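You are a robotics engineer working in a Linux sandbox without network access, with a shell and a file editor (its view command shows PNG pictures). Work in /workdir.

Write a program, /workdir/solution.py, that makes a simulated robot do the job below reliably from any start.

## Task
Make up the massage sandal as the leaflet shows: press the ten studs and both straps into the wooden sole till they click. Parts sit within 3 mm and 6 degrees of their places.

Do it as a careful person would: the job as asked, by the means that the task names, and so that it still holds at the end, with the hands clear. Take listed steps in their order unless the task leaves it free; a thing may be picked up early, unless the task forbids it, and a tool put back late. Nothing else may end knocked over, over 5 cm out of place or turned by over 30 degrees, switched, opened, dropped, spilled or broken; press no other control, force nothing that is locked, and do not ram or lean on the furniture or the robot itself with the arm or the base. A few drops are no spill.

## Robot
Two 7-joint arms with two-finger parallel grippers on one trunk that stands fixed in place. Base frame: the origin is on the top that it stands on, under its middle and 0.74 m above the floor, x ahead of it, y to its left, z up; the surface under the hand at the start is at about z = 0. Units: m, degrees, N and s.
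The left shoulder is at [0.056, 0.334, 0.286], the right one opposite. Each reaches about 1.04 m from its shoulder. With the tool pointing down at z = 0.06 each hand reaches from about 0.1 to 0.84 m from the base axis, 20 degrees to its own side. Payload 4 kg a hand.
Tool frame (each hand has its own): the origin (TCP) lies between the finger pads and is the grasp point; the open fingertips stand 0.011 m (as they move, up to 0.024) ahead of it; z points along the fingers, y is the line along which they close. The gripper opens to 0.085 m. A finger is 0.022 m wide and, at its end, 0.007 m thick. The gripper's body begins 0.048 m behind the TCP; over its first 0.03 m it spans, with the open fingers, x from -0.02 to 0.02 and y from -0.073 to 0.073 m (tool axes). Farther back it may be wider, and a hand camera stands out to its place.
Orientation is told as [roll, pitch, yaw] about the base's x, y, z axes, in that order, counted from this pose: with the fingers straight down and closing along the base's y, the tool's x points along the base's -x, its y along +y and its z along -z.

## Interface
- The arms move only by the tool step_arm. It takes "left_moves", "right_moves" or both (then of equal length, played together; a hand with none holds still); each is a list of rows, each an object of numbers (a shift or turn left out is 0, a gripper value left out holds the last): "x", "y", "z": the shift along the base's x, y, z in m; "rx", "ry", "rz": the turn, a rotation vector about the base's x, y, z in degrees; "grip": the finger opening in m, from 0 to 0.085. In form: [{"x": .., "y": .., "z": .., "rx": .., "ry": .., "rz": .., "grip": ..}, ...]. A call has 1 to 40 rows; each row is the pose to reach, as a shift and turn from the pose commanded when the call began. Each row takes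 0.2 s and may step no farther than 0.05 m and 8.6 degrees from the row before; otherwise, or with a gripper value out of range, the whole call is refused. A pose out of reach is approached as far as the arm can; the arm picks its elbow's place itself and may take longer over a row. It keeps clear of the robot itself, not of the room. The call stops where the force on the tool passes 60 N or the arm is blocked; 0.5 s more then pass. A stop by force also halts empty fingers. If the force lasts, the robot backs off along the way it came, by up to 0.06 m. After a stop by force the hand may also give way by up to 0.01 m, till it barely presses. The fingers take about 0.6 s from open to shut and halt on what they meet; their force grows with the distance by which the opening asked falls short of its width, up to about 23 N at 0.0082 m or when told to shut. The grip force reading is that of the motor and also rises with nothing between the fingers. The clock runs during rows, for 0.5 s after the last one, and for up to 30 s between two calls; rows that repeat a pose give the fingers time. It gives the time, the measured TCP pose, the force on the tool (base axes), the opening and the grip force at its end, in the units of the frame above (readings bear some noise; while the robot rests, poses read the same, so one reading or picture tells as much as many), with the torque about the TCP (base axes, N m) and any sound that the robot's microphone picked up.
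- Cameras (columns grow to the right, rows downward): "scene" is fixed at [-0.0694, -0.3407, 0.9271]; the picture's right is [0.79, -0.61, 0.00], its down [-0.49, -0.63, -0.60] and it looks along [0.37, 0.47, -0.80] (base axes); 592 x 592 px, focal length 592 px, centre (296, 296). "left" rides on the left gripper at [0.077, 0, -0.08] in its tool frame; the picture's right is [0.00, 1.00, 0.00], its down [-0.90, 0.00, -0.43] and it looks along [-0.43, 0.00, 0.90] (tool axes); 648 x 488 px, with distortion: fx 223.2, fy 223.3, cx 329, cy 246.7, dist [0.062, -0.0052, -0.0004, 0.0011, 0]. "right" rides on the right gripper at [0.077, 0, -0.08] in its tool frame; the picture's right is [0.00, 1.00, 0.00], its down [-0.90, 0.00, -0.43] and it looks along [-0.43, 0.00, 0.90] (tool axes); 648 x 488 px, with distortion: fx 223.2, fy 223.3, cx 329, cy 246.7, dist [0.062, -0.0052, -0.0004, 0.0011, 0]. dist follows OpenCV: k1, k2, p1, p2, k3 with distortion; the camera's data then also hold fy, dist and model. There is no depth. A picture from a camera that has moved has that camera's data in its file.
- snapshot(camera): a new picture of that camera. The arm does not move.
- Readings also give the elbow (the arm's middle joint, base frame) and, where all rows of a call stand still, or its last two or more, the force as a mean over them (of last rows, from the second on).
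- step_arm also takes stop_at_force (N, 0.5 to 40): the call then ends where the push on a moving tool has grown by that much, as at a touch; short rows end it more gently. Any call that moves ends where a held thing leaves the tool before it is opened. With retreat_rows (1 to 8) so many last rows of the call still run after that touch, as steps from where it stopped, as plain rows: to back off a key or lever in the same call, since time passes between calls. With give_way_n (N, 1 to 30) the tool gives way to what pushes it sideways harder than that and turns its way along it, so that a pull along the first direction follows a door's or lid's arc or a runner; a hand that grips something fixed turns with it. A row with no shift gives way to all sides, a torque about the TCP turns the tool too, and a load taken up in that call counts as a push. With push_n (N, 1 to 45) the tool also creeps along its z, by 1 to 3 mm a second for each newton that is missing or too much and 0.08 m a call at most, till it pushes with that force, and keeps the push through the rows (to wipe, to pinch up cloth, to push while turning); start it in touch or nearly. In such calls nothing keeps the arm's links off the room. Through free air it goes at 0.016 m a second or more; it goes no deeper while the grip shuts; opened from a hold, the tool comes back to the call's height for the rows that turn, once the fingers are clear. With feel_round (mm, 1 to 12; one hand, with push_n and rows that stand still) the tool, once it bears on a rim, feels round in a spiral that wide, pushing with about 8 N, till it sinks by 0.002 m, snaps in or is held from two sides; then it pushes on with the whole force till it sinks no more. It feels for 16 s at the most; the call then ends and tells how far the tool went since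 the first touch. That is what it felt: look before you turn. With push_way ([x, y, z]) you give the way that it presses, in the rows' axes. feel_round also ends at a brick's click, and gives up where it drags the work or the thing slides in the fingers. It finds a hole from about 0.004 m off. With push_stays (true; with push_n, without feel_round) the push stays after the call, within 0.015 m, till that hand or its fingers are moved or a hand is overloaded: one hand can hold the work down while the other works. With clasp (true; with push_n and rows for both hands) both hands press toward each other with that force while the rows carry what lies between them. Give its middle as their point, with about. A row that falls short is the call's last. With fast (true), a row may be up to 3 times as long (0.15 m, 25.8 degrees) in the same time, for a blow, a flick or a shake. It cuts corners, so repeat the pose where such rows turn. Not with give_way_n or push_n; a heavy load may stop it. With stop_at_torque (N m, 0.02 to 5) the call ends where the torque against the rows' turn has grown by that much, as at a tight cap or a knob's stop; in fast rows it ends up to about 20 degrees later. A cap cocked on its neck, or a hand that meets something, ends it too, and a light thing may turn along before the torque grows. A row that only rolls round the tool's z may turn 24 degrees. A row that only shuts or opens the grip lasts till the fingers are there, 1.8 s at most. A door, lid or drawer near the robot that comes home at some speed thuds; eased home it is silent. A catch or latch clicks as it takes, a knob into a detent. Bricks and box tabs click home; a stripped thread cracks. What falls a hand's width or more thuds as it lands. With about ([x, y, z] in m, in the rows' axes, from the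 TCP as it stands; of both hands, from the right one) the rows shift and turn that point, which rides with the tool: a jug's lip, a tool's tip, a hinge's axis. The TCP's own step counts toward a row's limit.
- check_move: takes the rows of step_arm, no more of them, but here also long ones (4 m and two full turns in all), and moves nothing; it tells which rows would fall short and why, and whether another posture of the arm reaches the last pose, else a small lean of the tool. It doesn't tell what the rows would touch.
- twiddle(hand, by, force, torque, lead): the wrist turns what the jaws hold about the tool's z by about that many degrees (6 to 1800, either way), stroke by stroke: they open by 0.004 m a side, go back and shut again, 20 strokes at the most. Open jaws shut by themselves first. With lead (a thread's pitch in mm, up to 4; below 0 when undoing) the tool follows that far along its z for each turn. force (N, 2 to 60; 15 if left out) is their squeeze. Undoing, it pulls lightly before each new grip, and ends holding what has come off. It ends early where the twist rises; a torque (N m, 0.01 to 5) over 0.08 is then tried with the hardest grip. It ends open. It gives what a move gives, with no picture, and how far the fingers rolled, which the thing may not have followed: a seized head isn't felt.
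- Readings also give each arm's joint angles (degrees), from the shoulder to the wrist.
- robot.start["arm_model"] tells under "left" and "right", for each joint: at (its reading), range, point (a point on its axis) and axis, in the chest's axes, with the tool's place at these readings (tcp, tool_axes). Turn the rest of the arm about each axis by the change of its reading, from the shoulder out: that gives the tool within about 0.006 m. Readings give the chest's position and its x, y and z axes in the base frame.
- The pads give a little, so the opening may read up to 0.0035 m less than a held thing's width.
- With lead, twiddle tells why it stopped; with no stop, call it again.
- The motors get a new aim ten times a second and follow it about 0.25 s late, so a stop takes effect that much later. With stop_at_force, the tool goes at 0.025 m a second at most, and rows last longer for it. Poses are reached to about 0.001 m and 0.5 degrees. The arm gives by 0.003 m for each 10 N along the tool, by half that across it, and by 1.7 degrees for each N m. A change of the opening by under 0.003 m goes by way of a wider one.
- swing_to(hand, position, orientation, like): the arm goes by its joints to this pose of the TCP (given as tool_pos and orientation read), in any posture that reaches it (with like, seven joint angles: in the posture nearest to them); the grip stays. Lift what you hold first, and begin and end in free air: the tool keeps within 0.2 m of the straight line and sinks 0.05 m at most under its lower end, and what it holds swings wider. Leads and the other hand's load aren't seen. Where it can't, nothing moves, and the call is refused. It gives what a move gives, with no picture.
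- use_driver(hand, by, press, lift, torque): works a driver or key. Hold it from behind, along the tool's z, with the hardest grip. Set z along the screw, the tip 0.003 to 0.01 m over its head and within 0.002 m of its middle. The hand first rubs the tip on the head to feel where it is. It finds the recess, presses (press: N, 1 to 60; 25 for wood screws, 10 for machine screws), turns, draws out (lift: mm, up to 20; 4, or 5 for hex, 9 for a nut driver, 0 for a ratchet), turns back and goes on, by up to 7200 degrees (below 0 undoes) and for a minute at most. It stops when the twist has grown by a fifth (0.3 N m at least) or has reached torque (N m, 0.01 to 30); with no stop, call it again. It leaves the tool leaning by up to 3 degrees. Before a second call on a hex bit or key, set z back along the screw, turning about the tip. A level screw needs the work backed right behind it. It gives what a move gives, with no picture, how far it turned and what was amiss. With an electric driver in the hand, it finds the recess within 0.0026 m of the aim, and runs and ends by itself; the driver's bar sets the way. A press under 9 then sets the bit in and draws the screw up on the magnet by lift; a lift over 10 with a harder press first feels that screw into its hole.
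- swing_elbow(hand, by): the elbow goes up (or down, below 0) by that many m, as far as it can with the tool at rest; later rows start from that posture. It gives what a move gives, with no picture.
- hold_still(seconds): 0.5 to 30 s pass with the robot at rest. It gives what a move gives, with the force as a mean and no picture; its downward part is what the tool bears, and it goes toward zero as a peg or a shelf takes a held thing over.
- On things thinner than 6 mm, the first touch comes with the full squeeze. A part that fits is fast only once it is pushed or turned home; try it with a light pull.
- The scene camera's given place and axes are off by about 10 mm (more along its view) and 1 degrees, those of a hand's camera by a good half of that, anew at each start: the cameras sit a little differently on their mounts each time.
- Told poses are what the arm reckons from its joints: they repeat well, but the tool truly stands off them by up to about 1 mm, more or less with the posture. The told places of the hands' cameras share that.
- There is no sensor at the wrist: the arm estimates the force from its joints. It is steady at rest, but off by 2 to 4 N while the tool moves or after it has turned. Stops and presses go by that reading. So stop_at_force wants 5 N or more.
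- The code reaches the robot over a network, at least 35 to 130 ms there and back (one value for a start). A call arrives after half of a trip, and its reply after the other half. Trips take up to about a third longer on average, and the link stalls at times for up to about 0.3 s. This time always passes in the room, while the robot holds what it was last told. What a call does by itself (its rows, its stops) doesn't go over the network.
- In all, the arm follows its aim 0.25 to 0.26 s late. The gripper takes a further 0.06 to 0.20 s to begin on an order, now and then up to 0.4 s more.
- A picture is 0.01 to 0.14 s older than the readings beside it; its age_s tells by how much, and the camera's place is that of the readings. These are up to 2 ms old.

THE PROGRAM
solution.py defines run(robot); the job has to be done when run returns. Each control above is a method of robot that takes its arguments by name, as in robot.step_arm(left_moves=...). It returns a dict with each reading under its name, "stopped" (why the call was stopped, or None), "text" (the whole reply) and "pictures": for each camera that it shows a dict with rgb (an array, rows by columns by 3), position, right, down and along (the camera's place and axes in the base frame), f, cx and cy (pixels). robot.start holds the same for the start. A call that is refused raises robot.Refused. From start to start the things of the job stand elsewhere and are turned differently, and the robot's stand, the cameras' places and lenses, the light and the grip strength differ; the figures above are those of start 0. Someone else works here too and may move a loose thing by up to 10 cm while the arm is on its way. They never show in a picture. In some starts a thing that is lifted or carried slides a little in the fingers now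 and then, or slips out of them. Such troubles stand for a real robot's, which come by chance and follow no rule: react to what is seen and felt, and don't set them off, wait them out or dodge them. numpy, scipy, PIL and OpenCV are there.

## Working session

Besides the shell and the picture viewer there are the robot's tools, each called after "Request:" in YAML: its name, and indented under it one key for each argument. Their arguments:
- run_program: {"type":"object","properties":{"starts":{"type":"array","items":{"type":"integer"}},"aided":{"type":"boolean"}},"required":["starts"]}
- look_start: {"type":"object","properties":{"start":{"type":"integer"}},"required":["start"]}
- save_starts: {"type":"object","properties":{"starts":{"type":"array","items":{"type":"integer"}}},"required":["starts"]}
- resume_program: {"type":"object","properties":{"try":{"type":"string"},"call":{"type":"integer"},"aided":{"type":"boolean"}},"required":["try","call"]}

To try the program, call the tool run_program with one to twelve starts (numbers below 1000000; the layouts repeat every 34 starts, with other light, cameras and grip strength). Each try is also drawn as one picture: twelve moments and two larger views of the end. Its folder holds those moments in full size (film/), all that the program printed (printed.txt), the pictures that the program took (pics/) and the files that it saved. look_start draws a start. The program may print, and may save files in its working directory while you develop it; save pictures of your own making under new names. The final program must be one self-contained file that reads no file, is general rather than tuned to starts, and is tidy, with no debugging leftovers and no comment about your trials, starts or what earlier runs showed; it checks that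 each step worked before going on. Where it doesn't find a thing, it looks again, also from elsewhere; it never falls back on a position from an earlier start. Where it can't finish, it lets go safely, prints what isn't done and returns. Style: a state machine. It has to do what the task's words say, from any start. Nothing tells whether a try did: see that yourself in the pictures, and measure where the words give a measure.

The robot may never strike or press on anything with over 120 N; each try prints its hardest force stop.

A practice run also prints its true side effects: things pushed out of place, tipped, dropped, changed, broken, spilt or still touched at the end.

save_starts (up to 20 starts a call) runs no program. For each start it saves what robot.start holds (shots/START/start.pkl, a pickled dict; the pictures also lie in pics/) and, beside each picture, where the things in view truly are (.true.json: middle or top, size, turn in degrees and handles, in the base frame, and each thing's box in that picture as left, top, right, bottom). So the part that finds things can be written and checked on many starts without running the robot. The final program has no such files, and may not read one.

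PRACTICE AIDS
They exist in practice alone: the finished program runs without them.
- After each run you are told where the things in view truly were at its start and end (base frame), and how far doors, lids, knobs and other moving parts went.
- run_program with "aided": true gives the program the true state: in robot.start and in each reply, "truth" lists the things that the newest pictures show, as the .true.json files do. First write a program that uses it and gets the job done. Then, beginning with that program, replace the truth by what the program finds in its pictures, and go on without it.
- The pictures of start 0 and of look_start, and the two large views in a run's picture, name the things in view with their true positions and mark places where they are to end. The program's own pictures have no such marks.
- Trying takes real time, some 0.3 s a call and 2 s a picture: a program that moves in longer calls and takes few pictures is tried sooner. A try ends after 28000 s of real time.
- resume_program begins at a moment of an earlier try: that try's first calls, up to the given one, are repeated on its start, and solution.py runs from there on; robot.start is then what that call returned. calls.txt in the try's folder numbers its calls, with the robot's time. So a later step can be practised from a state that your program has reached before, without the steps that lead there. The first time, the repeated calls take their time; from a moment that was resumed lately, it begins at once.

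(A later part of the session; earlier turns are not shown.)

```bash
cd /workdir && cat src/d_arm.py src/e_view.py
```

```text
# ------------------------------------------------------------------------------------ arms

WIDE_OPEN = 85 * MM
HIGH = 0.32
AMPLE_ROOM = np.array([20, 42]) * MM  # to what lies below the hand, and to what rises beside it
LEAST_ROOM = 10 * MM
CARRY_TOLL = 800  # degrees of joint travel for each metre of height: a part is carried low, in case it slips
FAILURE_STRAIN = 4
NO_LOAD = np.zeros((0, 3))
GIVE_PER_NEWTON = np.array([0.15, 0.15, 0.3]) * MM
JOINT_LOWS = np.array([-125, -60, 0, 25, -140, 12, -162])
JOINT_HIGHS = np.array([125, 110, 0, 142, 140, 112, 162])


class Setback(Exception):
    """A step did not work out; the robot has to take stock before it goes on."""


class NoWay(Setback):
    """A move was given up before the arm had stirred."""


class Arm:
    """One arm, moved through postures with the elbow straight above the line from shoulder to wrist."""

    def __init__(self, robot, name):
        self.robot, self.name, self.reading = robot, name, robot.start
        model = robot.start["arm_model"][name]
        points = np.array(model["point"] + [model["tcp"]]) + robot.start["chest position"]
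        self.shoulder = np.r_[points[0, :2], points[1, 2]]
        self.upper, self.fore, self.hand = length(np.diff(points[1::2], axis=0))
        self.side = -np.sign(model["axis"][0][2])
        self.parking = pointing_down(np.r_[self.shoulder[:2], HIGH] + turn_z(self.side * 72) @ [0.42, 0, 0],
                                     self.side * 170)
        self.aim = self.pose
        self.camera_mount = Pose()
        self.load = NO_LOAD
        self.clicked = False
        self.failures = []

    def read(self, what):
        return np.array(self.reading[f"{self.name}_{what}"], float)

    @property
    def pose(self):
        turn = Rotation.from_euler("xyz", self.read("orientation"), degrees=True).as_matrix()
        return Pose(self.read("tool_pos"), turn @ FINGERS_DOWN)

    @property
    def gap(self):
        return float(self.read("finger_gap"))

    @property
    def is_parked(self):
        return self.is_at(self.parking, 10 * MM, 3)

    @property
    def is_twisted(self):
        """Whether the upper arm has rolled so far that the first joint is apt to run into its end."""
        return abs(self.read("joint angles")[2]) > 85

    def skeleton(self, joints):
        """The elbow, the wrist and the tool's pose at these joint angles."""
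        upper = turn_z(-self.side * joints[0]) @ turn_y(joints[1])
        fore = upper @ turn_y(joints[3])
        tool = fore @ turn_z(self.side * joints[4]) @ turn_y(joints[5]) @ turn_z(self.side * joints[6] + 180)
        elbow = self.shoulder + self.upper * upper[:, 2]
        wrist = elbow + self.fore * fore[:, 2]
        return elbow, wrist, Pose(wrist + self.hand * tool[:, 2], tool)

    def joints_for(self, pose):
        wrist = pose.p - self.hand * pose.R[:, 2] - self.shoulder
        bend = np.arccos(np.clip((wrist @ wrist - self.upper ** 2 - self.fore ** 2) / (2 * self.upper * self.fore), -1, 1))
        lean = angle_between(wrist, UP) - heading([self.upper + self.fore * np.cos(bend), self.fore * np.sin(bend)])
        rest = (turn_z(heading(wrist)) @ turn_y(lean + np.degrees(bend))).T @ pose.R
        twist, nod = heading(rest[:, 2]), angle_between(rest[:, 2], UP)
        roll = wrap(heading((turn_z(twist) @ turn_y(nod)).T @ rest[:, 0]) - 180)
        return np.array([-self.side * heading(wrist), lean, 0, np.degrees(bend), self.side * twist, nod, self.side * roll])

    def strain(self, pose):
        """Zero for an easy pose; more toward the joints' limits and where a move has failed; infinite beyond the limits."""
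        joints = self.joints_for(pose)
        spare = np.minimum(joints - JOINT_LOWS, JOINT_HIGHS - joints)
        if spare.min() < 0:
            return np.inf
        failures = sum(length(failed.p - pose.p) < 30 * MM and length(failed.turn_to(pose)) < 35 for failed in self.failures)
        return FAILURE_STRAIN * failures + ramp(spare[3:], np.array([4, 60, 10, 30]), 0) @ [0.5, 0.5, 1, 1]

    def balls(self, pose, gap, with_load=True):
        """The hand, its load and the arm's links as balls: their middles and radii."""
        _, points, radii = hand_shape(round(gap / MM))
        load = self.load if with_load else NO_LOAD
        elbow, wrist, _ = self.skeleton(self.joints_for(pose))
        links = np.vstack([np.linspace(pose.apply([0, 0, -0.16]), wrist, 6), np.linspace(wrist, elbow, 8)])
        return (np.vstack([pose.apply(points), pose.apply(load), links]),
                np.r_[radii, np.zeros(len(load)), np.linspace(42, 62, 6) * MM, np.full(8, 62 * MM)])

    @cached_property
    def parked_solids(self):
        elbow, wrist, tool = self.skeleton(self.joints_for(self.parking))
        return [Solid(Pose((start + end) / 2, facing(end - start)), (width, width, length(end - start) + 0.08), width / 2)
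                for start, end, width in ((self.shoulder, elbow, 0.16), (elbow, wrist, 0.16), (wrist, tool.p, 0.22))]

    def note(self, reply):
        """Keeps the readings. A part snaps as it goes home and pops as it comes loose."""
        self.reading = reply
        for sound in re.findall("snap|click|pop", " ".join(re.findall("heard.*", reply["text"]))):
            self.clicked = sound != "pop"

    def is_at(self, pose, shift, turn):
        return length(self.pose.p - pose.p) < shift and length(pose.turn_to(self.pose)) < turn

    def follow(self, poses, grip=None, **options):
        """Plays the poses as one call. Rows count from the commanded pose, so that is kept track of."""
        rows = [dict(zip(("x", "y", "z", "rx", "ry", "rz"), map(float, np.r_[pose.p - self.aim.p, self.aim.turn_to(pose)])))
                for pose in poses]
        if grip is not None:
            rows[0]["grip"] = float(grip)
        force_before = self.read("force")
        self.note(self.robot.step_arm(**{f"{self.name}_moves": rows}, **options))
        self.aim = poses[-1] if self.is_at(poses[-1], 1.6 * MM, 0.9) else self.pose
        if self.reading["stopped"] or "push_n" in options:
            push = (self.read("force") - force_before) @ self.pose.R
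            self.aim = self.pose @ Pose(-GIVE_PER_NEWTON * push)

    def move(self, pose, step=25 * MM, **options):
        """Goes straight to the pose and tells whether it got there."""
        self.follow(self.aim.line_to(pose, step) + [pose], **options)
        return not self.reading["stopped"] and self.is_at(pose, 5 * MM, 3)

    def settle(self, pose):
        """Takes out what is left of the way to a pose in free air."""
        for _ in range(2):
            if not self.is_at(pose, 0.85 * MM, 0.55):
                self.aim = self.pose
                self.move(pose)

    def touch_down(self, deepest):
        """Sinks in small steps till something holds the tool back. That is gentler than a stop by force."""
        start, forces = self.aim, [self.read("force")[2]]
        for depth in np.arange(MM / 2, deepest, MM / 2):
            goal = start.shifted(-UP * depth)
            self.follow([goal])
            self.aim = goal
            forces.append(self.read("force")[2])
            if self.pose.p[2] - goal.p[2] > 0.8 * MM and forces[-1] - np.median(forces[:-1]) > 3:
                return

    def set_grip(self, gap):
        self.follow([self.aim], grip=gap)

    def sweep(self, start, end, step=45 * MM, turn=8.0):
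        """The tool's poses while all joints go evenly from one set of angles to another."""
        count = int(np.abs(end - start).max() / turn) + 1
        while True:
            poses = [self.skeleton(joints)[2] for joints in np.linspace(start, end, count + 1)]
            excess = max(max(length(a.p - b.p) / step, length(a.turn_to(b)) / turn) for a, b in zip(poses, poses[1:]))
            if excess <= 1:
                return poses[1:]
            count = int(count * excess) + 1

    def way_out(self, pose, room):
        """Poses that lead from a cramped place toward the open."""
        for _ in range(5):
            if np.all(room(pose) > AMPLE_ROOM):
                return
            tries = [pose.shifted(turn_z(yaw) @ [0.025, 0, 0.01]) for yaw in range(0, 360, 60)]
            tries += [pose.shifted(UP * 0.02).turned(UP * turn, pose.p) for turn in (-15, 0, 15)]
            pose = max(tries, key=lambda trial: (room(trial) - AMPLE_ROOM).min() - self.strain(trial) * MM)
            yield pose

    def detours(self, ends, room):
        """Poses by way of which the arm may get from one end to the other."""
        for end, other_end in zip(ends, ends[::-1]):
            exits = [end, *self.way_out(end, room)]
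            yield from exits[1:]
            yield from (exits[-1].shifted(UP * rise) for rise in (0.05, 0.13, 0.3))
            yield end.shifted(other_end.p - end.p + UP * 0.03)
            for (along, reach, z), like in product(((0, 0.29, 0.17), (0.33, 0.27, 0.14), (0, 0.4, 0.38)), ends):
                outward = turn_z(heading(end.p + along * (other_end.p - end.p) - self.shoulder))
                yield pointing_down(self.shoulder * [1, 1, 0] + outward @ [reach, 0, z], heading(like.R[:, 1]) - 90)

    def route(self, goal, obstacles, gap):
        """Joint angles at the corners of a short way to the goal, with ample room wherever its ends allow. Or None."""
        def room(pose):
            return obstacles.gaps(*self.balls(pose, gap))

        def squeeze(start, end):
            worst = 0
            for pose in self.sweep(start, end, 25 * MM):
                gaps = room(pose)
                if gaps.min() < min(LEAST_ROOM, end_rooms.min()):
                    return np.inf
                away = np.array([length(pose.p - other.p) for other in ends])
                worst = max(worst, *np.minimum(AMPLE_ROOM, (end_rooms + 0.3 * away).min()) - gaps)
            return worst

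        ends = [self.aim, goal]
        end_rooms = np.array([room(end).min() - MM for end in ends])
        poses = ends + [pose for pose in self.detours(ends, room)
                        if np.isfinite(self.strain(pose)) and room(pose).min() > min(LEAST_ROOM, end_rooms.min())]
        nodes, tried = np.array([self.joints_for(pose) for pose in poses]), set()
        tolls = np.array([5 + CARRY_TOLL * max(pose.p[2] - 0.14, 0) * bool(len(self.load)) for pose in poses])
        costs = length((nodes[:, None] - nodes) * [1.5, 1.5, 0, 1.5, 1, 1, 1]) + tolls + tolls[:, None]
        while True:
            distances, next_node = dijkstra(costs, indices=1, return_predecessors=True)
            if not np.isfinite(distances[0]):
                return None
            way = [0]
            while way[-1] != 1:
                way.append(next_node[way[-1]])
            untried = [leg for leg in zip(way, way[1:]) if leg not in tried]
            if not untried:
                return nodes[way]
            a, b = untried[-(len(tried) % 4 // 2)]
            costs[a, b] = costs[b, a] = costs[a, b] + 12 * squeeze(nodes[a], nodes[b]) / MM
            tried |= {(a, b), (b, a)}

    def play(self, poses, grip=None):
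        """Follows a long way in several calls, and tells whether it got through."""
        for first in range(0, len(poses), 34):
            piece = poses[first:first + 34]
            self.follow(self.aim.line_to(piece[0], 49 * MM, 8.5) + piece[1:], grip)
            if self.reading["stopped"] or not self.is_at(piece[-1], 8 * MM, 4):
                return False
        return True

    def travel(self, goal, obstacles, grip=None):
        """Goes to the goal round the obstacles. If something is in the way after all, it goes back as it came."""
        corners = self.route(goal, obstacles, max(self.gap, grip or 0))
        if corners is None:
            self.failures.append(goal)
            raise NoWay(f"the {self.name} arm found no free way")
        poses = [self.aim]
        self.raise_elbow()
        for start, end in zip(corners, corners[1:]):
            poses += self.sweep(start, end, (25 if len(self.load) else 45) * MM) + [self.skeleton(end)[2]]
        if not self.play(poses, grip):
            reason = self.reading["stopped"] or "it fell short"
            if "held thing" not in reason:
                self.failures.append(goal)
                reached = np.argmin([length(self.joints_for(pose) - self.joints_for(self.pose)) for pose in poses])
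                self.play(poses[:reached][::-1] + poses[:1])
            raise Setback(f"the {self.name} arm did not get through: {reason}")

    def raise_elbow(self):
        """The elbow drifts sideways as the arm works; this puts it back."""
        if length(self.read("elbow") - self.skeleton(self.joints_for(self.pose))[0]) > 0.08:
            self.aim = self.pose
            self.note(self.robot.swing_elbow(hand=self.name, by=0.3))
            if not self.is_at(self.aim, 2 * MM, 1):
                self.follow([self.aim] * 2)

    def swing_to_parking(self):
        """Goes to the parking place by the joints, which also brings the arm into the posture that travel expects."""
        orientation = Rotation.from_matrix(self.parking.R @ FINGERS_DOWN).as_euler("xyz", degrees=True)
        self.note(self.robot.swing_to(hand=self.name, position=self.parking.p.tolist(), orientation=orientation.tolist(),
                                      like=self.joints_for(self.parking).tolist()))
        self.aim = self.pose
        if not self.is_parked:
            raise Setback(f"the {self.name} arm did not reach its parking place")

    def look(self):
        time.sleep(0.2)
        reply = self.robot.snapshot(camera=self.name)
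        self.note({**self.reading, **reply})
        return View(reply["pictures"][self.name], self)


# ------------------------------------------------------------------------------------ pictures

MAT_COLOUR = np.array([80, 105, 85], np.float32)
STUD_KINDS = [kind for kind, shape in SHAPES.items() if shape.is_stud]


def colour_shares(rgb):
    """For each colour of the job, how far each pixel has it (0 to 1). The green mat sets the white balance."""
    image = cv2.GaussianBlur(rgb.astype(np.float32), (0, 0), 0.7)
    burnt_out = ramp(image[..., 0], 230, 248)
    sample = cv2.blur(image, (5, 5))[::3, ::3].reshape(-1, 3)
    r, g, b = sample.T
    green = (g * g > 1.33 * r * b) & (g > 1.02 * np.maximum(r, b)) & (g > 50)
    if green.any():
        image *= MAT_COLOUR / np.median(sample[green], axis=0)
    logs = np.log((image + 8) / (MAT_COLOUR[1] + 8))
    red, blue, light = logs[..., 0] - logs[..., 1], logs[..., 2] - logs[..., 1], logs.max(2)
    red += burnt_out * np.maximum(0.1 - red, 0)
    purple, cool = blue + red, blue - red
    cast = 0.18 * ramp(light, -0.5, -0.9)  # the warm tint that dark faces may take on from wood near them
    sheen = 0.12 * ramp(light, 0.25, 0.45)
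    wood = ramp(red, -0.08, 0.02) * ramp(cool, -0.22, -0.34) * ramp(purple - sheen, -0.1, -0.17) * ramp(light, -0.7, -0.4)
    return {
        "red": ramp(red, 0.3, 0.55) * ramp(purple, 0.05, 0.25),
        "blue": ramp(cool, 0.25, 0.55),
        "yellow": ramp(blue, -0.55, -0.8) * ramp(purple, -0.4, -0.55) * ramp(red, 0.34, 0.26),
        "black": (ramp(red, -0.19, -0.11) * ramp(red - cast, 0.15, 0.08) * ramp(cool + 2 * cast, -0.45, -0.3)
                  * ramp(purple - 0.14 * light, -0.25, -0.17) * ramp(light, 0.15, -0.05)),
        "brown": (ramp(red, -0.02, 0.12) * ramp(red, 0.65, 0.45)
                  * ramp(purple - 0.06 * light, -0.21, -0.12) * ramp(light, 0.45, 0.25)),
        "mat": ramp(red, -0.11, -0.19) * ramp(cool, 0.4, 0.25) * ramp(light, 0.5, 0.35),
        "wood": wood,
        "lit wood": wood * ramp(light, 0, 0.25),
        "white": ramp(np.abs(red), 0.17, 0.12) * ramp(np.abs(blue), 0.26, 0.19) * ramp(light, 0.1, 0.3),
    }


class View:
    """A picture from a hand's camera."""

    def __init__(self, picture, arm):
        axes = Rotation.from_matrix(np.transpose([picture["right"], picture["down"], picture["along"]])).as_matrix()
        self.arm, self.told_camera, self.rgb = arm, Pose(picture["position"], axes), np.asarray(picture["rgb"])
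        self.focal = np.array([picture["f"], picture.get("fy", picture["f"])])
        self.centre = np.array([picture["cx"], picture["cy"]])
        self.distortion = np.array(picture.get("dist", np.zeros(5)), float)
        self.fingers = placed(hand_shape(round(arm.gap / MM))[0], arm.pose)
        self.percents = {colour: np.rint(100 * share).astype(np.uint8) for colour, share in colour_shares(self.rgb).items()}
        self.mask = self.masked_for = None

    def share(self, colour):
        return self.percents[colour] / np.float32(100)

    @property
    def camera(self):
        return self.told_camera @ self.arm.camera_mount

    def distort(self, slopes):
        k1, k2, p1, p2, k3 = self.distortion
        x, y = slopes.T
        square = np.minimum(x * x + y * y, 5)
        scale = 1 + square * (k1 + square * (k2 + square * k3)) + 2 * (p1 * y + p2 * x)
        return np.stack([x * scale + p2 * square, y * scale + p1 * square], -1)

    def project(self, points):
        local = self.camera.local(np.reshape(points, (-1, 3)))
        return self.distort(np.clip(local[:, :2] / np.maximum(local[:, 2:], MM), -9, 9)) * self.focal + self.centre

    def rays(self, pixels):
        seen = slopes = (np.reshape(pixels, (-1, 2)) - self.centre) / self.focal
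        for _ in range(8):
            slopes = slopes + seen - self.distort(slopes)
        rays = np.c_[slopes, np.ones(len(slopes))] @ self.camera.R.T
        return rays / length(rays)[:, None]

    def on_level(self, pixels, z):
        """The points at height z that these pixels show."""
        eye, rays = self.camera.p, self.rays(pixels)
        return eye + rays * ((z - eye[2]) / np.minimum(rays[:, 2], -1e-3))[:, None]

    def unmasked(self):
        """A coarse copy of the picture that is true where no finger is in the way, and false along its rim."""
        if self.masked_for is not self.arm.camera_mount:
            self.masked_for, eye = self.arm.camera_mount, self.camera.p
            rows, columns = (np.arange(0, size, 4) + 1.5 for size in self.rgb.shape[:2])
            far = eye + self.rays(grid(rows, columns)[:, ::-1])
            blocked = np.any([solid.grown(2 * MM).blocks(eye, far) for solid in self.fingers], axis=0)
            self.mask = np.pad(~blocked.reshape(len(rows), -1)[1:-1, 1:-1], 1)
        return self.mask

    def cells(self, points):
        """The rows and the columns at which the points lie, or the nearest ones on the picture's rim."""
        return np.clip(np.rint(self.project(points))[:, ::-1], 0, np.subtract(self.rgb.shape[:2], 1)).astype(int).T

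    def shows(self, points, obstacles=None):
        """Which points lie in the picture, hidden neither by the fingers nor by the obstacles."""
        points = np.reshape(points, (-1, 3))
        shown = self.unmasked()[tuple(self.cells(points) // 4)]
        if obstacles and shown.any():
            shown[shown] = ~obstacles.hide(self.camera.p, points[shown])
        return shown

    def hole_pixels(self):
        """The middles of small dark spots with wood all round them."""
        red = cv2.GaussianBlur(self.rgb[..., 0].astype(np.float32), (0, 0), 0.7)
        depth = 1 - red / np.maximum(cv2.morphologyEx(red, cv2.MORPH_CLOSE, np.ones((25, 25))), 1)
        found = []
        for window, blob in blobs(depth > 0.33, 3, 500):
            core = ndimage.binary_dilation(blob)
            rim = ndimage.binary_dilation(core, iterations=2) & ~core
            wood, blue, yellow = (self.percents[colour][window] for colour in ("wood", "blue", "yellow"))
            if wood[rim].mean() > 70 and blue[blob].mean() < 10 and yellow[rim].mean() < 10:
                found.append(blob_middle(window, core * ramp(depth[window], 0.2, 0.5)))
        return found

    def stud_pixels(self, kind):
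        """The middles of the patches in a stud's colour that are about as large as its head would be on the sole."""
        found = []
        for window, blob in blobs(self.percents[kind] > 50, 8, 5000):
            blob = ndimage.binary_fill_holes(blob)
            pixel = blob_middle(window, blob)
            head = Pose(self.on_level(pixel, SOLE_TOP)[0] - UP * PEG_LENGTH).apply(SHAPES[kind].hulls[0])
            if 0.5 < blob.sum() / (cv2.contourArea(cv2.convexHull(self.project(head).astype(np.float32))) + 1) < 1.5:
                found.append(pixel)
        return found


def blobs(mask, least, most):
    """The connected patches of a mask, each as a window with a border and the patch within it."""
    count, labels, stats, _ = cv2.connectedComponentsWithStats(mask.astype(np.uint8))
    for label in range(1, count):
        left, top, width, height, area = stats[label]
        if least <= area <= most:
            window = np.s_[max(top - 4, 0):top + height + 4, max(left - 4, 0):left + width + 4]
            yield window, labels[window] == label


def blob_middle(window, weights):
    return np.array(ndimage.center_of_mass(weights))[::-1] + [window[1].start, window[0].start]


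# ------------------------------------------------------------------------------------ finding the sole

Sighting = namedtuple("Sighting", "view sole holes pixels points filled")


def sight_sole(view, expected=None):
    """Finds the sole by its pattern of holes, for which studs in their places stand in. None if it isn't seen."""
    marks = [("hole", pixel, SOLE_TOP) for pixel in view.hole_pixels()]
    for kind in STUD_KINDS:
        marks += [(kind, pixel, SOLE_TOP + 0.45 * (SHAPES[kind].height - PEG_LENGTH)) for pixel in view.stud_pixels(kind)]
    if len(marks) < 5:
        return None
    kinds, pixels, heights = map(np.array, zip(*marks))
    places = view.on_level(pixels, heights)[:, :2]
    fits = (kinds[:, None] == "hole") | (kinds[:, None] == HOLE_KINDS)

    # With points as complex numbers, each pair of marks taken for a pair of holes gives a turn and a shift.
    seen, pattern = places @ [1, 1j], HOLES @ [1, 1j]
    seen_spans, spans = seen[:, None] - seen, pattern[:, None] - pattern
    alike = np.abs(np.abs(np.triu(seen_spans))[:, :, None, None] - np.abs(spans)) < 0.1 * np.abs(spans)
    a, b, i, j = np.nonzero(alike & (np.abs(spans) > 0.06) & fits[:, None, :, None] & fits[None, :, None, :])
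    if not len(a):
        return None
    turns = seen_spans[a, b] / spans[i, j]
    guesses = turns[:, None] * (pattern - pattern[i, None]) + seen[a, None]
    misses, nearest = cKDTree(places).query(np.stack([guesses.real, guesses.imag], -1))
    votes = fits[nearest, np.arange(len(HOLES))] * ramp(misses, 4 * MM, 1.5 * MM)
    scores = (votes * np.where(kinds == "hole", 1, 1.4)[nearest]).sum(1)
    if expected:
        known = expected.apply(at_height(HOLES, 0))[:, :2] @ [1, 1j]
        scores += 3 * (np.abs(guesses - known).max(1) < 8 * MM)
    best = scores.argmax()
    if scores[best] < 7.5:
        return None

    holes = np.flatnonzero(votes[best] > 0)
    used = nearest[best, holes]
    filled = kinds[used] != "hole"
    weights = np.where(filled, 0.5, 1) * (0.15 / length(np.c_[places[used], heights[used]] - view.camera.p))
    points = np.c_[HOLES[holes], heights[used]]
    origin = seen[a[best]] - turns[best] * pattern[i[best]]
    fit = least_squares(lambda x: ((flat_pose(*x).apply(points)[:, :2] - places[used]) * weights[:, None]).ravel() / MM,
                        [origin.real, origin.imag, np.angle(turns[best], deg=True)],
                        x_scale=[MM, MM, 1], loss="soft_l1", f_scale=0.2)
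    return Sighting(view, flat_pose(*fit.x), holes, pixels[used], points, filled)


def calibrate_camera(arm, sightings):
    """Fits how the camera sits on the hand to sightings of the sole, and tells whether they all agree with that."""
    def misses(x):
        arm.camera_mount = Pose(x[:3] * MM, Rotation.from_rotvec(x[3:6], degrees=True).as_matrix())
        sole = sightings[-1].sole @ flat_pose(x[6] * MM, x[7] * MM, x[8])
        return [seen.view.project(sole.apply(seen.points)) - seen.pixels for seen in sightings]

    fit = least_squares(lambda x: np.r_[np.vstack(misses(x)).ravel(), x[:3] / 20, x[3:6] / 2],
                        np.zeros(9), loss="soft_l1", f_scale=0.5)
    agreed = all(np.median(length(miss)) < 0.9 for miss in misses(fit.x))
    if not agreed:
        arm.camera_mount = Pose()
    return agreed
```

```bash
cd /workdir && cat src/f_find.py
```

```text
# ------------------------------------------------------------------------------------ finding the large things

CELL = 4 * MM
BENCH_XS, BENCH_YS = np.arange(0, 0.8, CELL), np.arange(-0.56, 0.84, CELL)
BENCH, BENCH_SHAPE = grid(BENCH_XS, BENCH_YS), (len(BENCH_XS), len(BENCH_YS))
PLATE_HEIGHT, SHOE_HEIGHT, LEAFLET_HEIGHT = 15 * MM, 162 * MM, 270 * MM


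def tally(views, colours, points, counts=View.shows):
    """For each point: in how many of the views it has each of the colours, and in how many it is seen at all."""
    sums, count = np.zeros((len(colours), len(points))), np.zeros(len(points))
    for view in views:
        (rows, columns), shown = view.cells(points), counts(view, points)
        sums += [view.share(colour)[rows, columns] * shown for colour in colours]
        count += shown
    return sums, count


def bench_map(views, colour, z, obstacles):
    """The tally for one colour over the whole bench at one height."""
    sums, count = tally(views, [colour], at_height(BENCH, z), lambda view, points: view.shows(points, obstacles))
    return sums.reshape(BENCH_SHAPE), count.reshape(BENCH_SHAPE)


def look_up(chart, points):
    """A bench map's values under the points."""
    return ndimage.map_coordinates(chart, ((points[:, :2] - BENCH[0]) / CELL).T, order=1, output=float)


def bench_rectangles(mask):
    """Rectangles round the broad patches of a bench map, each as middle, size and yaw."""
    disc = cv2.getStructuringElement(cv2.MORPH_ELLIPSE, (13, 13))
    labels, count = ndimage.label(cv2.morphologyEx(mask.astype(np.uint8), cv2.MORPH_OPEN, disc))
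    return [cv2.minAreaRect(BENCH[labels.ravel() == label + 1].astype(np.float32)) for label in range(count)]


def fit_outline(chart, corners, guess):
    """Slides and turns an outline (counter-clockwise corners) till a bench map's patch ends at it.

    Gives the contrast across the outline and its pose."""
    probes = list(product(zip(corners, corners[1:]), np.linspace(0.08, 0.92, 12), (-1.5, -0.5, 0.5, 1.5)))
    edges = np.array([a + along * (b - a) for (a, b), along, _ in probes])
    inward = np.array([inset * (b - a)[::-1] * [-1, 1] / length(b - a) for (a, b), _, inset in probes])
    signs, pose = np.sign([inset for _, _, inset in probes]), guess
    for step in np.geomspace(20, 0.6, 16) * MM:
        points = at_height(edges + inward * max(step, 3 * MM), 0)
        steps = grid(*[[0, -1, 1]] * 3) * [step, step, np.degrees(step / length(corners).max())]
        tries = [pose @ flat_pose(*change) for change in steps]
        contrasts = [2 * (look_up(chart, trial.apply(points)) * signs).mean() for trial in tries]
        pose = tries[np.argmax(contrasts)]
    return max(contrasts), pose


def find_boards(views, obstacles):
    wood, count = bench_map(views, "lit wood", BOARD_TOP, obstacles)
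    share, boards = wood / (count + 0.1), []
    corners = np.array([(-1, -1), (1, -1), (1, 1), (-1, 1), (-1, -1)]) * BOARD.half[:2]
    for middle, size, yaw in bench_rectangles(ndimage.binary_closing(share > 0.55, iterations=2)):
        contrast, pose = max((fit_outline(share, corners, flat_pose(*middle, yaw + turn)) for turn in (0, 90)),
                             key=lambda fit: fit[0])
        if contrast > 0.5 and min(size) > 1.2 * BOARD.half[1]:
            boards.append(BOARD.placed(pose))
    return boards


def beyond_mat(mat):
    """The wall behind the mat, and room for the low things that are kept on the bench to its left."""
    far, left = BENCH[mat.ravel()].max(0) / MM + 5
    return [block((far, far + 300), (-1200, 1400), (0, 1200)), block((-100, far), (left, 1400), (0, 45)),
            block((-100, far), (left + 150, 1400), (0, 120))]


def find_leaflet(views, covered):
    """The leaflet's solids, if a white face of its width rises from the near edge of a covered patch."""
    half_width, half_depth = LEAFLET_FOOT.half[:2] - [0, 5 * MM]
    corners = np.array([(-1, 0), (-1, -1), (1, -1), (1, 0)]) * [half_width, half_depth]
    face = LEAFLET_FACE.pose.apply(grid(np.linspace(-0.9, 0.9, 12), np.linspace(-0.95, 0, 8), [1]) * LEAFLET_FACE.half)
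    for (middle, size, yaw), quarter in product(bench_rectangles(covered), range(4)):
        across, deep = np.roll(size, quarter)
        guess = flat_pose(*middle, yaw + 90 * quarter) @ Pose((0, half_depth - deep / 2, 0))
        if across > 1.5 * half_width and guess.R[:, 1] @ guess.p > 0:
            contrast, pose = fit_outline(covered.astype(float), corners, guess)
            white, count = tally(views, ["white"], pose.apply(face))
            if contrast > 0.4 and white.sum() > 0.3 * count.sum():
                return placed(LEAFLET_SOLIDS, pose)
    return []


def find_clutter(covered, height):
    """Whatever else covers much of the mat is given the room of a shoe on its stand: a plate with a tall body on it."""
    solids = []
    for middle, size, yaw in bench_rectangles(covered):
        body = np.array(size) - 24 * MM * (np.array(size) == min(size))
        solids += [Solid(flat_pose(*middle, yaw, PLATE_HEIGHT / 2), (*np.add(size, 10 * MM), PLATE_HEIGHT)),
                   Solid(flat_pose(*middle, yaw, height / 2), (*body, height), min(body.min() / 2, 50 * MM))]
    return solids


# ------------------------------------------------------------------------------------ finding the parts

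SHIFTING, SLIDING, LEVEL, FREE = [0, 1], [0, 1, 5], [0, 1, 2, 5], [0, 1, 2, 3, 4, 5]  # shifts along and turns about x, y, z
FLOORS = np.array([0, BOARD_TOP - PEG_LENGTH, BOARD_TOP, SOLE_TOP])


class Patch:
    """What a view shows of one colour round a point, redrawn square to the line of sight."""
    SIZE, FINE = 64, 4

    def __init__(self, view, kind, point, scene, others):
        eye = view.camera.p
        self.frame, self.range = Pose(eye, facing(point - eye)), length(point - eye)
        self.cell = (0.9 if SHAPES[kind].is_stud else 2.4) * MM
        steps = (np.arange(self.SIZE) - (self.SIZE - 1) / 2) * self.cell
        points = self.frame.apply(at_height(grid(steps, steps)[:, ::-1], self.range))
        self.usable = scene.in_plain_sight(view, points, others).reshape(self.SIZE, -1).astype(np.float32)
        seen = ndimage.map_coordinates(view.share(kind), view.project(points).T[::-1], order=1)
        self.seen = seen.reshape(self.SIZE, -1) * self.usable

    def draw(self, part):
        """The part's silhouette, as far as it would be seen."""
        canvas, pose = np.zeros((self.SIZE * self.FINE,) * 2, np.float32), self.frame.inverse() @ part.pose
        for hull in part.shape.hulls:
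            points = pose.apply(hull)
            pixels = (points[:, :2] / points[:, 2:] * self.range / self.cell + self.SIZE / 2) * self.FINE - 0.5
            cv2.fillConvexPoly(canvas, cv2.convexHull(np.rint(pixels * 16).astype(np.int32)), 1.0, shift=4)
        return cv2.resize(cv2.erode(canvas, None), (self.SIZE,) * 2, interpolation=cv2.INTER_AREA) * self.usable

    def misses(self, part, blur=1.0):
        return cv2.GaussianBlur(self.draw(part) - self.seen, (0, 0), blur).ravel()

    def offset(self, part):
        """The shift across the line of sight that lays the part best on what is seen."""
        reach = self.SIZE // 5
        overlap = cv2.matchTemplate(np.pad(self.seen - 0.5 * self.usable, reach), self.draw(part), cv2.TM_CCORR)
        return (np.array(cv2.minMaxLoc(overlap)[3]) - reach) * self.cell

    def overlap(self, part):
        """The area that the part shares with what is seen, and the area of both together close round it."""
        drawn = self.draw(part)
        near = self.seen * cv2.dilate(drawn, np.ones((9, 9)))
        return np.array([np.minimum(drawn, near).sum(), np.maximum(drawn, near).sum()])


def likeness(part, patches):
    shared, together = sum(patch.overlap(part) for patch in patches)
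    return shared / (together + 10)


def mismatch(part, patches):
    return sum(np.square(patch.misses(part)).sum() for patch in patches)


def refine_part(part, patches, freedoms, blurs=(3, 2, 2, 1, 1, 1)):
    """Moves the part in the given freedoms till its silhouettes fit."""
    units = np.diag([patches[0].cell / 2] * 3 + [4 if part.shape.is_stud else 2] * 3)[freedoms]

    def moved(change):
        return Part(part.kind, part.pose.turned(change[3:], part.middle).shifted(change[:3]))

    def misses(change):
        trial = moved(change)
        return np.concatenate([patch.misses(trial, blur) for patch in patches])

    for blur in blurs:
        slopes = np.array([misses(unit) - misses(-unit) for unit in units], float) / 2
        normal = slopes @ slopes.T
        damping = (0.002 * normal.trace() + 1e-6) * np.eye(len(units))
        part = moved(np.clip(np.linalg.solve(normal + damping, -slopes @ misses(np.zeros(6))), -5, 5) @ units)
    return part


def fit_part(kind, point, patches):
    """The part near the point, in whichever way of resting fits the patches best."""
    def doubt(part):
        return mismatch(part, patches) * (1 + ramp(-part.floor, 2 * MM, 6 * MM))

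    shape, across = SHAPES[kind], np.vstack([patch.frame.R.T[:2] for patch in patches])
    finalists = []
    for rest in shape.rests + ([] if shape.is_stud else [turn_x(PROPPED_TILT)]):
        guesses = []
        for yaw in [0] if shape.is_stud and abs(rest[2, 2]) > 0.9 else range(0, 360, 20):
            turn = turn_z(yaw) @ rest
            part = Part(kind, Pose(point - turn[:, 2] * shape.height / 2, turn))
            shift = np.linalg.lstsq(across, np.concatenate([patch.offset(part) for patch in patches]), rcond=0.1)[0]
            guesses.append(Part(kind, part.pose.shifted(shift)))
        finalists += [refine_part(part, patches, LEVEL) for part in sorted(guesses, key=doubt)[:2]]
    resting = min(finalists, key=lambda part: doubt(part) * (1 if part.tilt < 1 else 1.15))
    leaning = refine_part(resting, patches, FREE)
    if doubt(leaning) < 0.6 * doubt(resting):
        return Part(kind, Pose(leaning.pose.p, facing(leaning.pose.R[:, 2]))) if shape.is_stud else leaning
    rise = min(FLOORS - resting.floor, key=abs)
    if rise > -2.5 * MM and (rise < 2.5 * MM or resting.floor < 0):
        return refine_part(Part(kind, resting.pose.shifted(UP * rise)), patches, SLIDING, (1, 1))
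    return resting


class Scene:
    """What is known to stand and lie on the bench."""

    def __init__(self, arms):
        self.arms, self.sole, self.loose, self.fitted = arms, None, [], set()
        self.fixed = MAST_SOLIDS + [s for arm in arms for s in placed(SHOULDER_SOLIDS, Pose(arm.shoulder * [1, 1, 0]))]
        self.tall, self.boards, self.leaflet = self.fixed + UNSEEN_THINGS, [], []
        self.bare = self.mat = self.covered = np.zeros(BENCH_SHAPE, bool)

    def map_mat(self, views):
        """Adds to what is known of the mat's outline, and gives the cells within it that were not seen bare."""
        green, count = bench_map(views, "mat", 0, self.obstacles())
        self.bare = self.bare | ndimage.binary_opening(green > 0.7, iterations=5)
        if not self.bare.any():
            raise Setback("the mat is not in sight")
        cells = self.bare.astype(np.uint8)
        self.mat = ndimage.binary_erosion(cv2.fillConvexPoly(cells, cv2.convexHull(cv2.findNonZero(cells)), 1), iterations=2)
        return self.mat & (green < 0.5) & ((count > 1) | self.covered)

    def map_large_things(self, views):
        latest = next(filter(None, (sight_sole(view, self.sole) for view in reversed(views))), None)
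        if latest is None:
            raise Setback("the sole is not in sight")
        self.sole, self.tall, self.boards = latest.sole, list(self.fixed), []
        self.boards = find_boards(views, self.obstacles())
        self.covered = self.map_mat(views)
        self.leaflet = find_leaflet(views, self.covered) or self.leaflet
        self.tall += self.leaflet
        unexplained = self.map_mat(views) & (self.obstacles().distance(at_height(BENCH, 0)).reshape(BENCH_SHAPE) > 0)
        self.tall += find_clutter(unexplained, SHOE_HEIGHT if self.leaflet else LEAFLET_HEIGHT) + beyond_mat(self.mat)

    def obstacles(self, parts=(), arm=None):
        """The large things and the given parts; for an arm, the other one in its parking place as well."""
        solids = self.tall + self.boards + [s for part in parts for s in part.solids]
        solids += placed(SOLE_SOLIDS, self.sole) if self.sole else []
        return Obstacles(solids + [s for other in self.arms if arm and other is not arm for s in other.parked_solids])

    def seated(self, step):
        return Part(LEAFLET_STEPS[step][0], seat_of(step, self.sole))

    def step_of(self, part):
        """The step in whose holes the part stands, or None."""
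        for step in range(len(LEAFLET_STEPS)):
            seat = self.seated(step)
            if seat.kind == part.kind and length((seat.middle - part.middle) * [1, 1, 0.6]) < 6 * MM:
                return step
        return None

    def parts(self, but=None):
        return [part for part in self.loose if part is not but] + [self.seated(step) for step in self.fitted]

    def in_plain_sight(self, view, points, parts=()):
        """Which points the view shows against the mat or wood, where nothing else has a part's colour."""
        eye = view.camera.p
        behind = eye + (points - eye) * (eye[2] / np.maximum(eye[2] - points[:, 2], MM))[:, None]
        return (view.shows(points, self.obstacles(parts)) & (look_up(self.mat, behind) > 0.5)
                & ~Obstacles([solid.grown(4 * MM) for solid in self.tall]).hide(eye, behind))

    def patches(self, views, kind, point, parts=()):
        patches = [Patch(view, kind, point, self, parts) for view in views]
        return [patch for patch in patches if patch.usable.mean() > 0.2]

    def likely_spots(self, views):
        """For each kind, the points above the mat at which most views show its colour, best first."""
        levels = np.arange(8, 82, 8) * MM
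        votes = np.zeros((len(SHAPES), len(levels), len(BENCH)), np.float32)
        for level, z in enumerate(levels):
            points = at_height(BENCH, z)
            cells = np.flatnonzero(tally(views, list(SHAPES), points)[0].max(0) > 1)
            if len(cells):
                sums, count = tally(views, list(SHAPES), points[cells], self.in_plain_sight)
                votes[:, level, cells] = ramp(sums / (count + 1), 0.35, 0.75) * (sums > 1)
        spots = {}
        for (kind, shape), kind_votes in zip(SHAPES.items(), votes):
            heap = ndimage.gaussian_filter(kind_votes.sum(0).reshape(BENCH_SHAPE), 1.2 if shape.is_stud else 8)
            peaks = np.flatnonzero((heap == ndimage.maximum_filter(heap, 5)) & (heap > 0.04))
            spots[kind] = []
            for peak in peaks[np.argsort(-heap.flat[peaks])][:PART_COUNTS[kind] + 2]:
                weights = kind_votes * (length(BENCH - BENCH[peak]) < (14 if shape.is_stud else 65) * MM)
                spots[kind].append(np.r_[weights.sum(0) @ BENCH, weights.sum(1) @ levels] / (weights.sum() + 1e-9))
        return spots

    def troubles_near(self, part):
        return sum(length(pose.p - part.middle) < 50 * MM for arm in self.arms for pose in arm.failures)

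    def candidates(self, views):
        """The part that fits best at each likely spot, scored by its likeness and by how much of it is seen."""
        for kind, spots in self.likely_spots(views).items():
            for spot in spots:
                near = sorted((view for view in views if view.shows(spot, Obstacles(self.tall))[0]),
                              key=lambda view: length(view.camera.p - spot))[:4]
                patches = self.patches(near, kind, spot)
                if len(patches) > 1:
                    part = fit_part(kind, spot, patches)
                    shown = sum(self.in_plain_sight(view, part.outline).mean() for view in near)
                    score = likeness(part, patches) * ramp(shown, -1, 2.5)
                    if score > 0.35:
                        yield score - 0.15 * self.troubles_near(part), part

    def find_parts(self, views):
        """The best candidates of each kind; of two studs or two straps in one place, only the better one."""
        parts = []
        for _, part in sorted(self.candidates(views), key=lambda pair: -pair[0]):
            taken = any(length(part.middle - other.middle) < 0.45 * part.shape.height
                        for other in parts if other.shape.is_stud == part.shape.is_stud)
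            if not taken and sum(other.kind == part.kind for other in parts) < PART_COUNTS[part.kind]:
                parts.append(part)
        return parts
```

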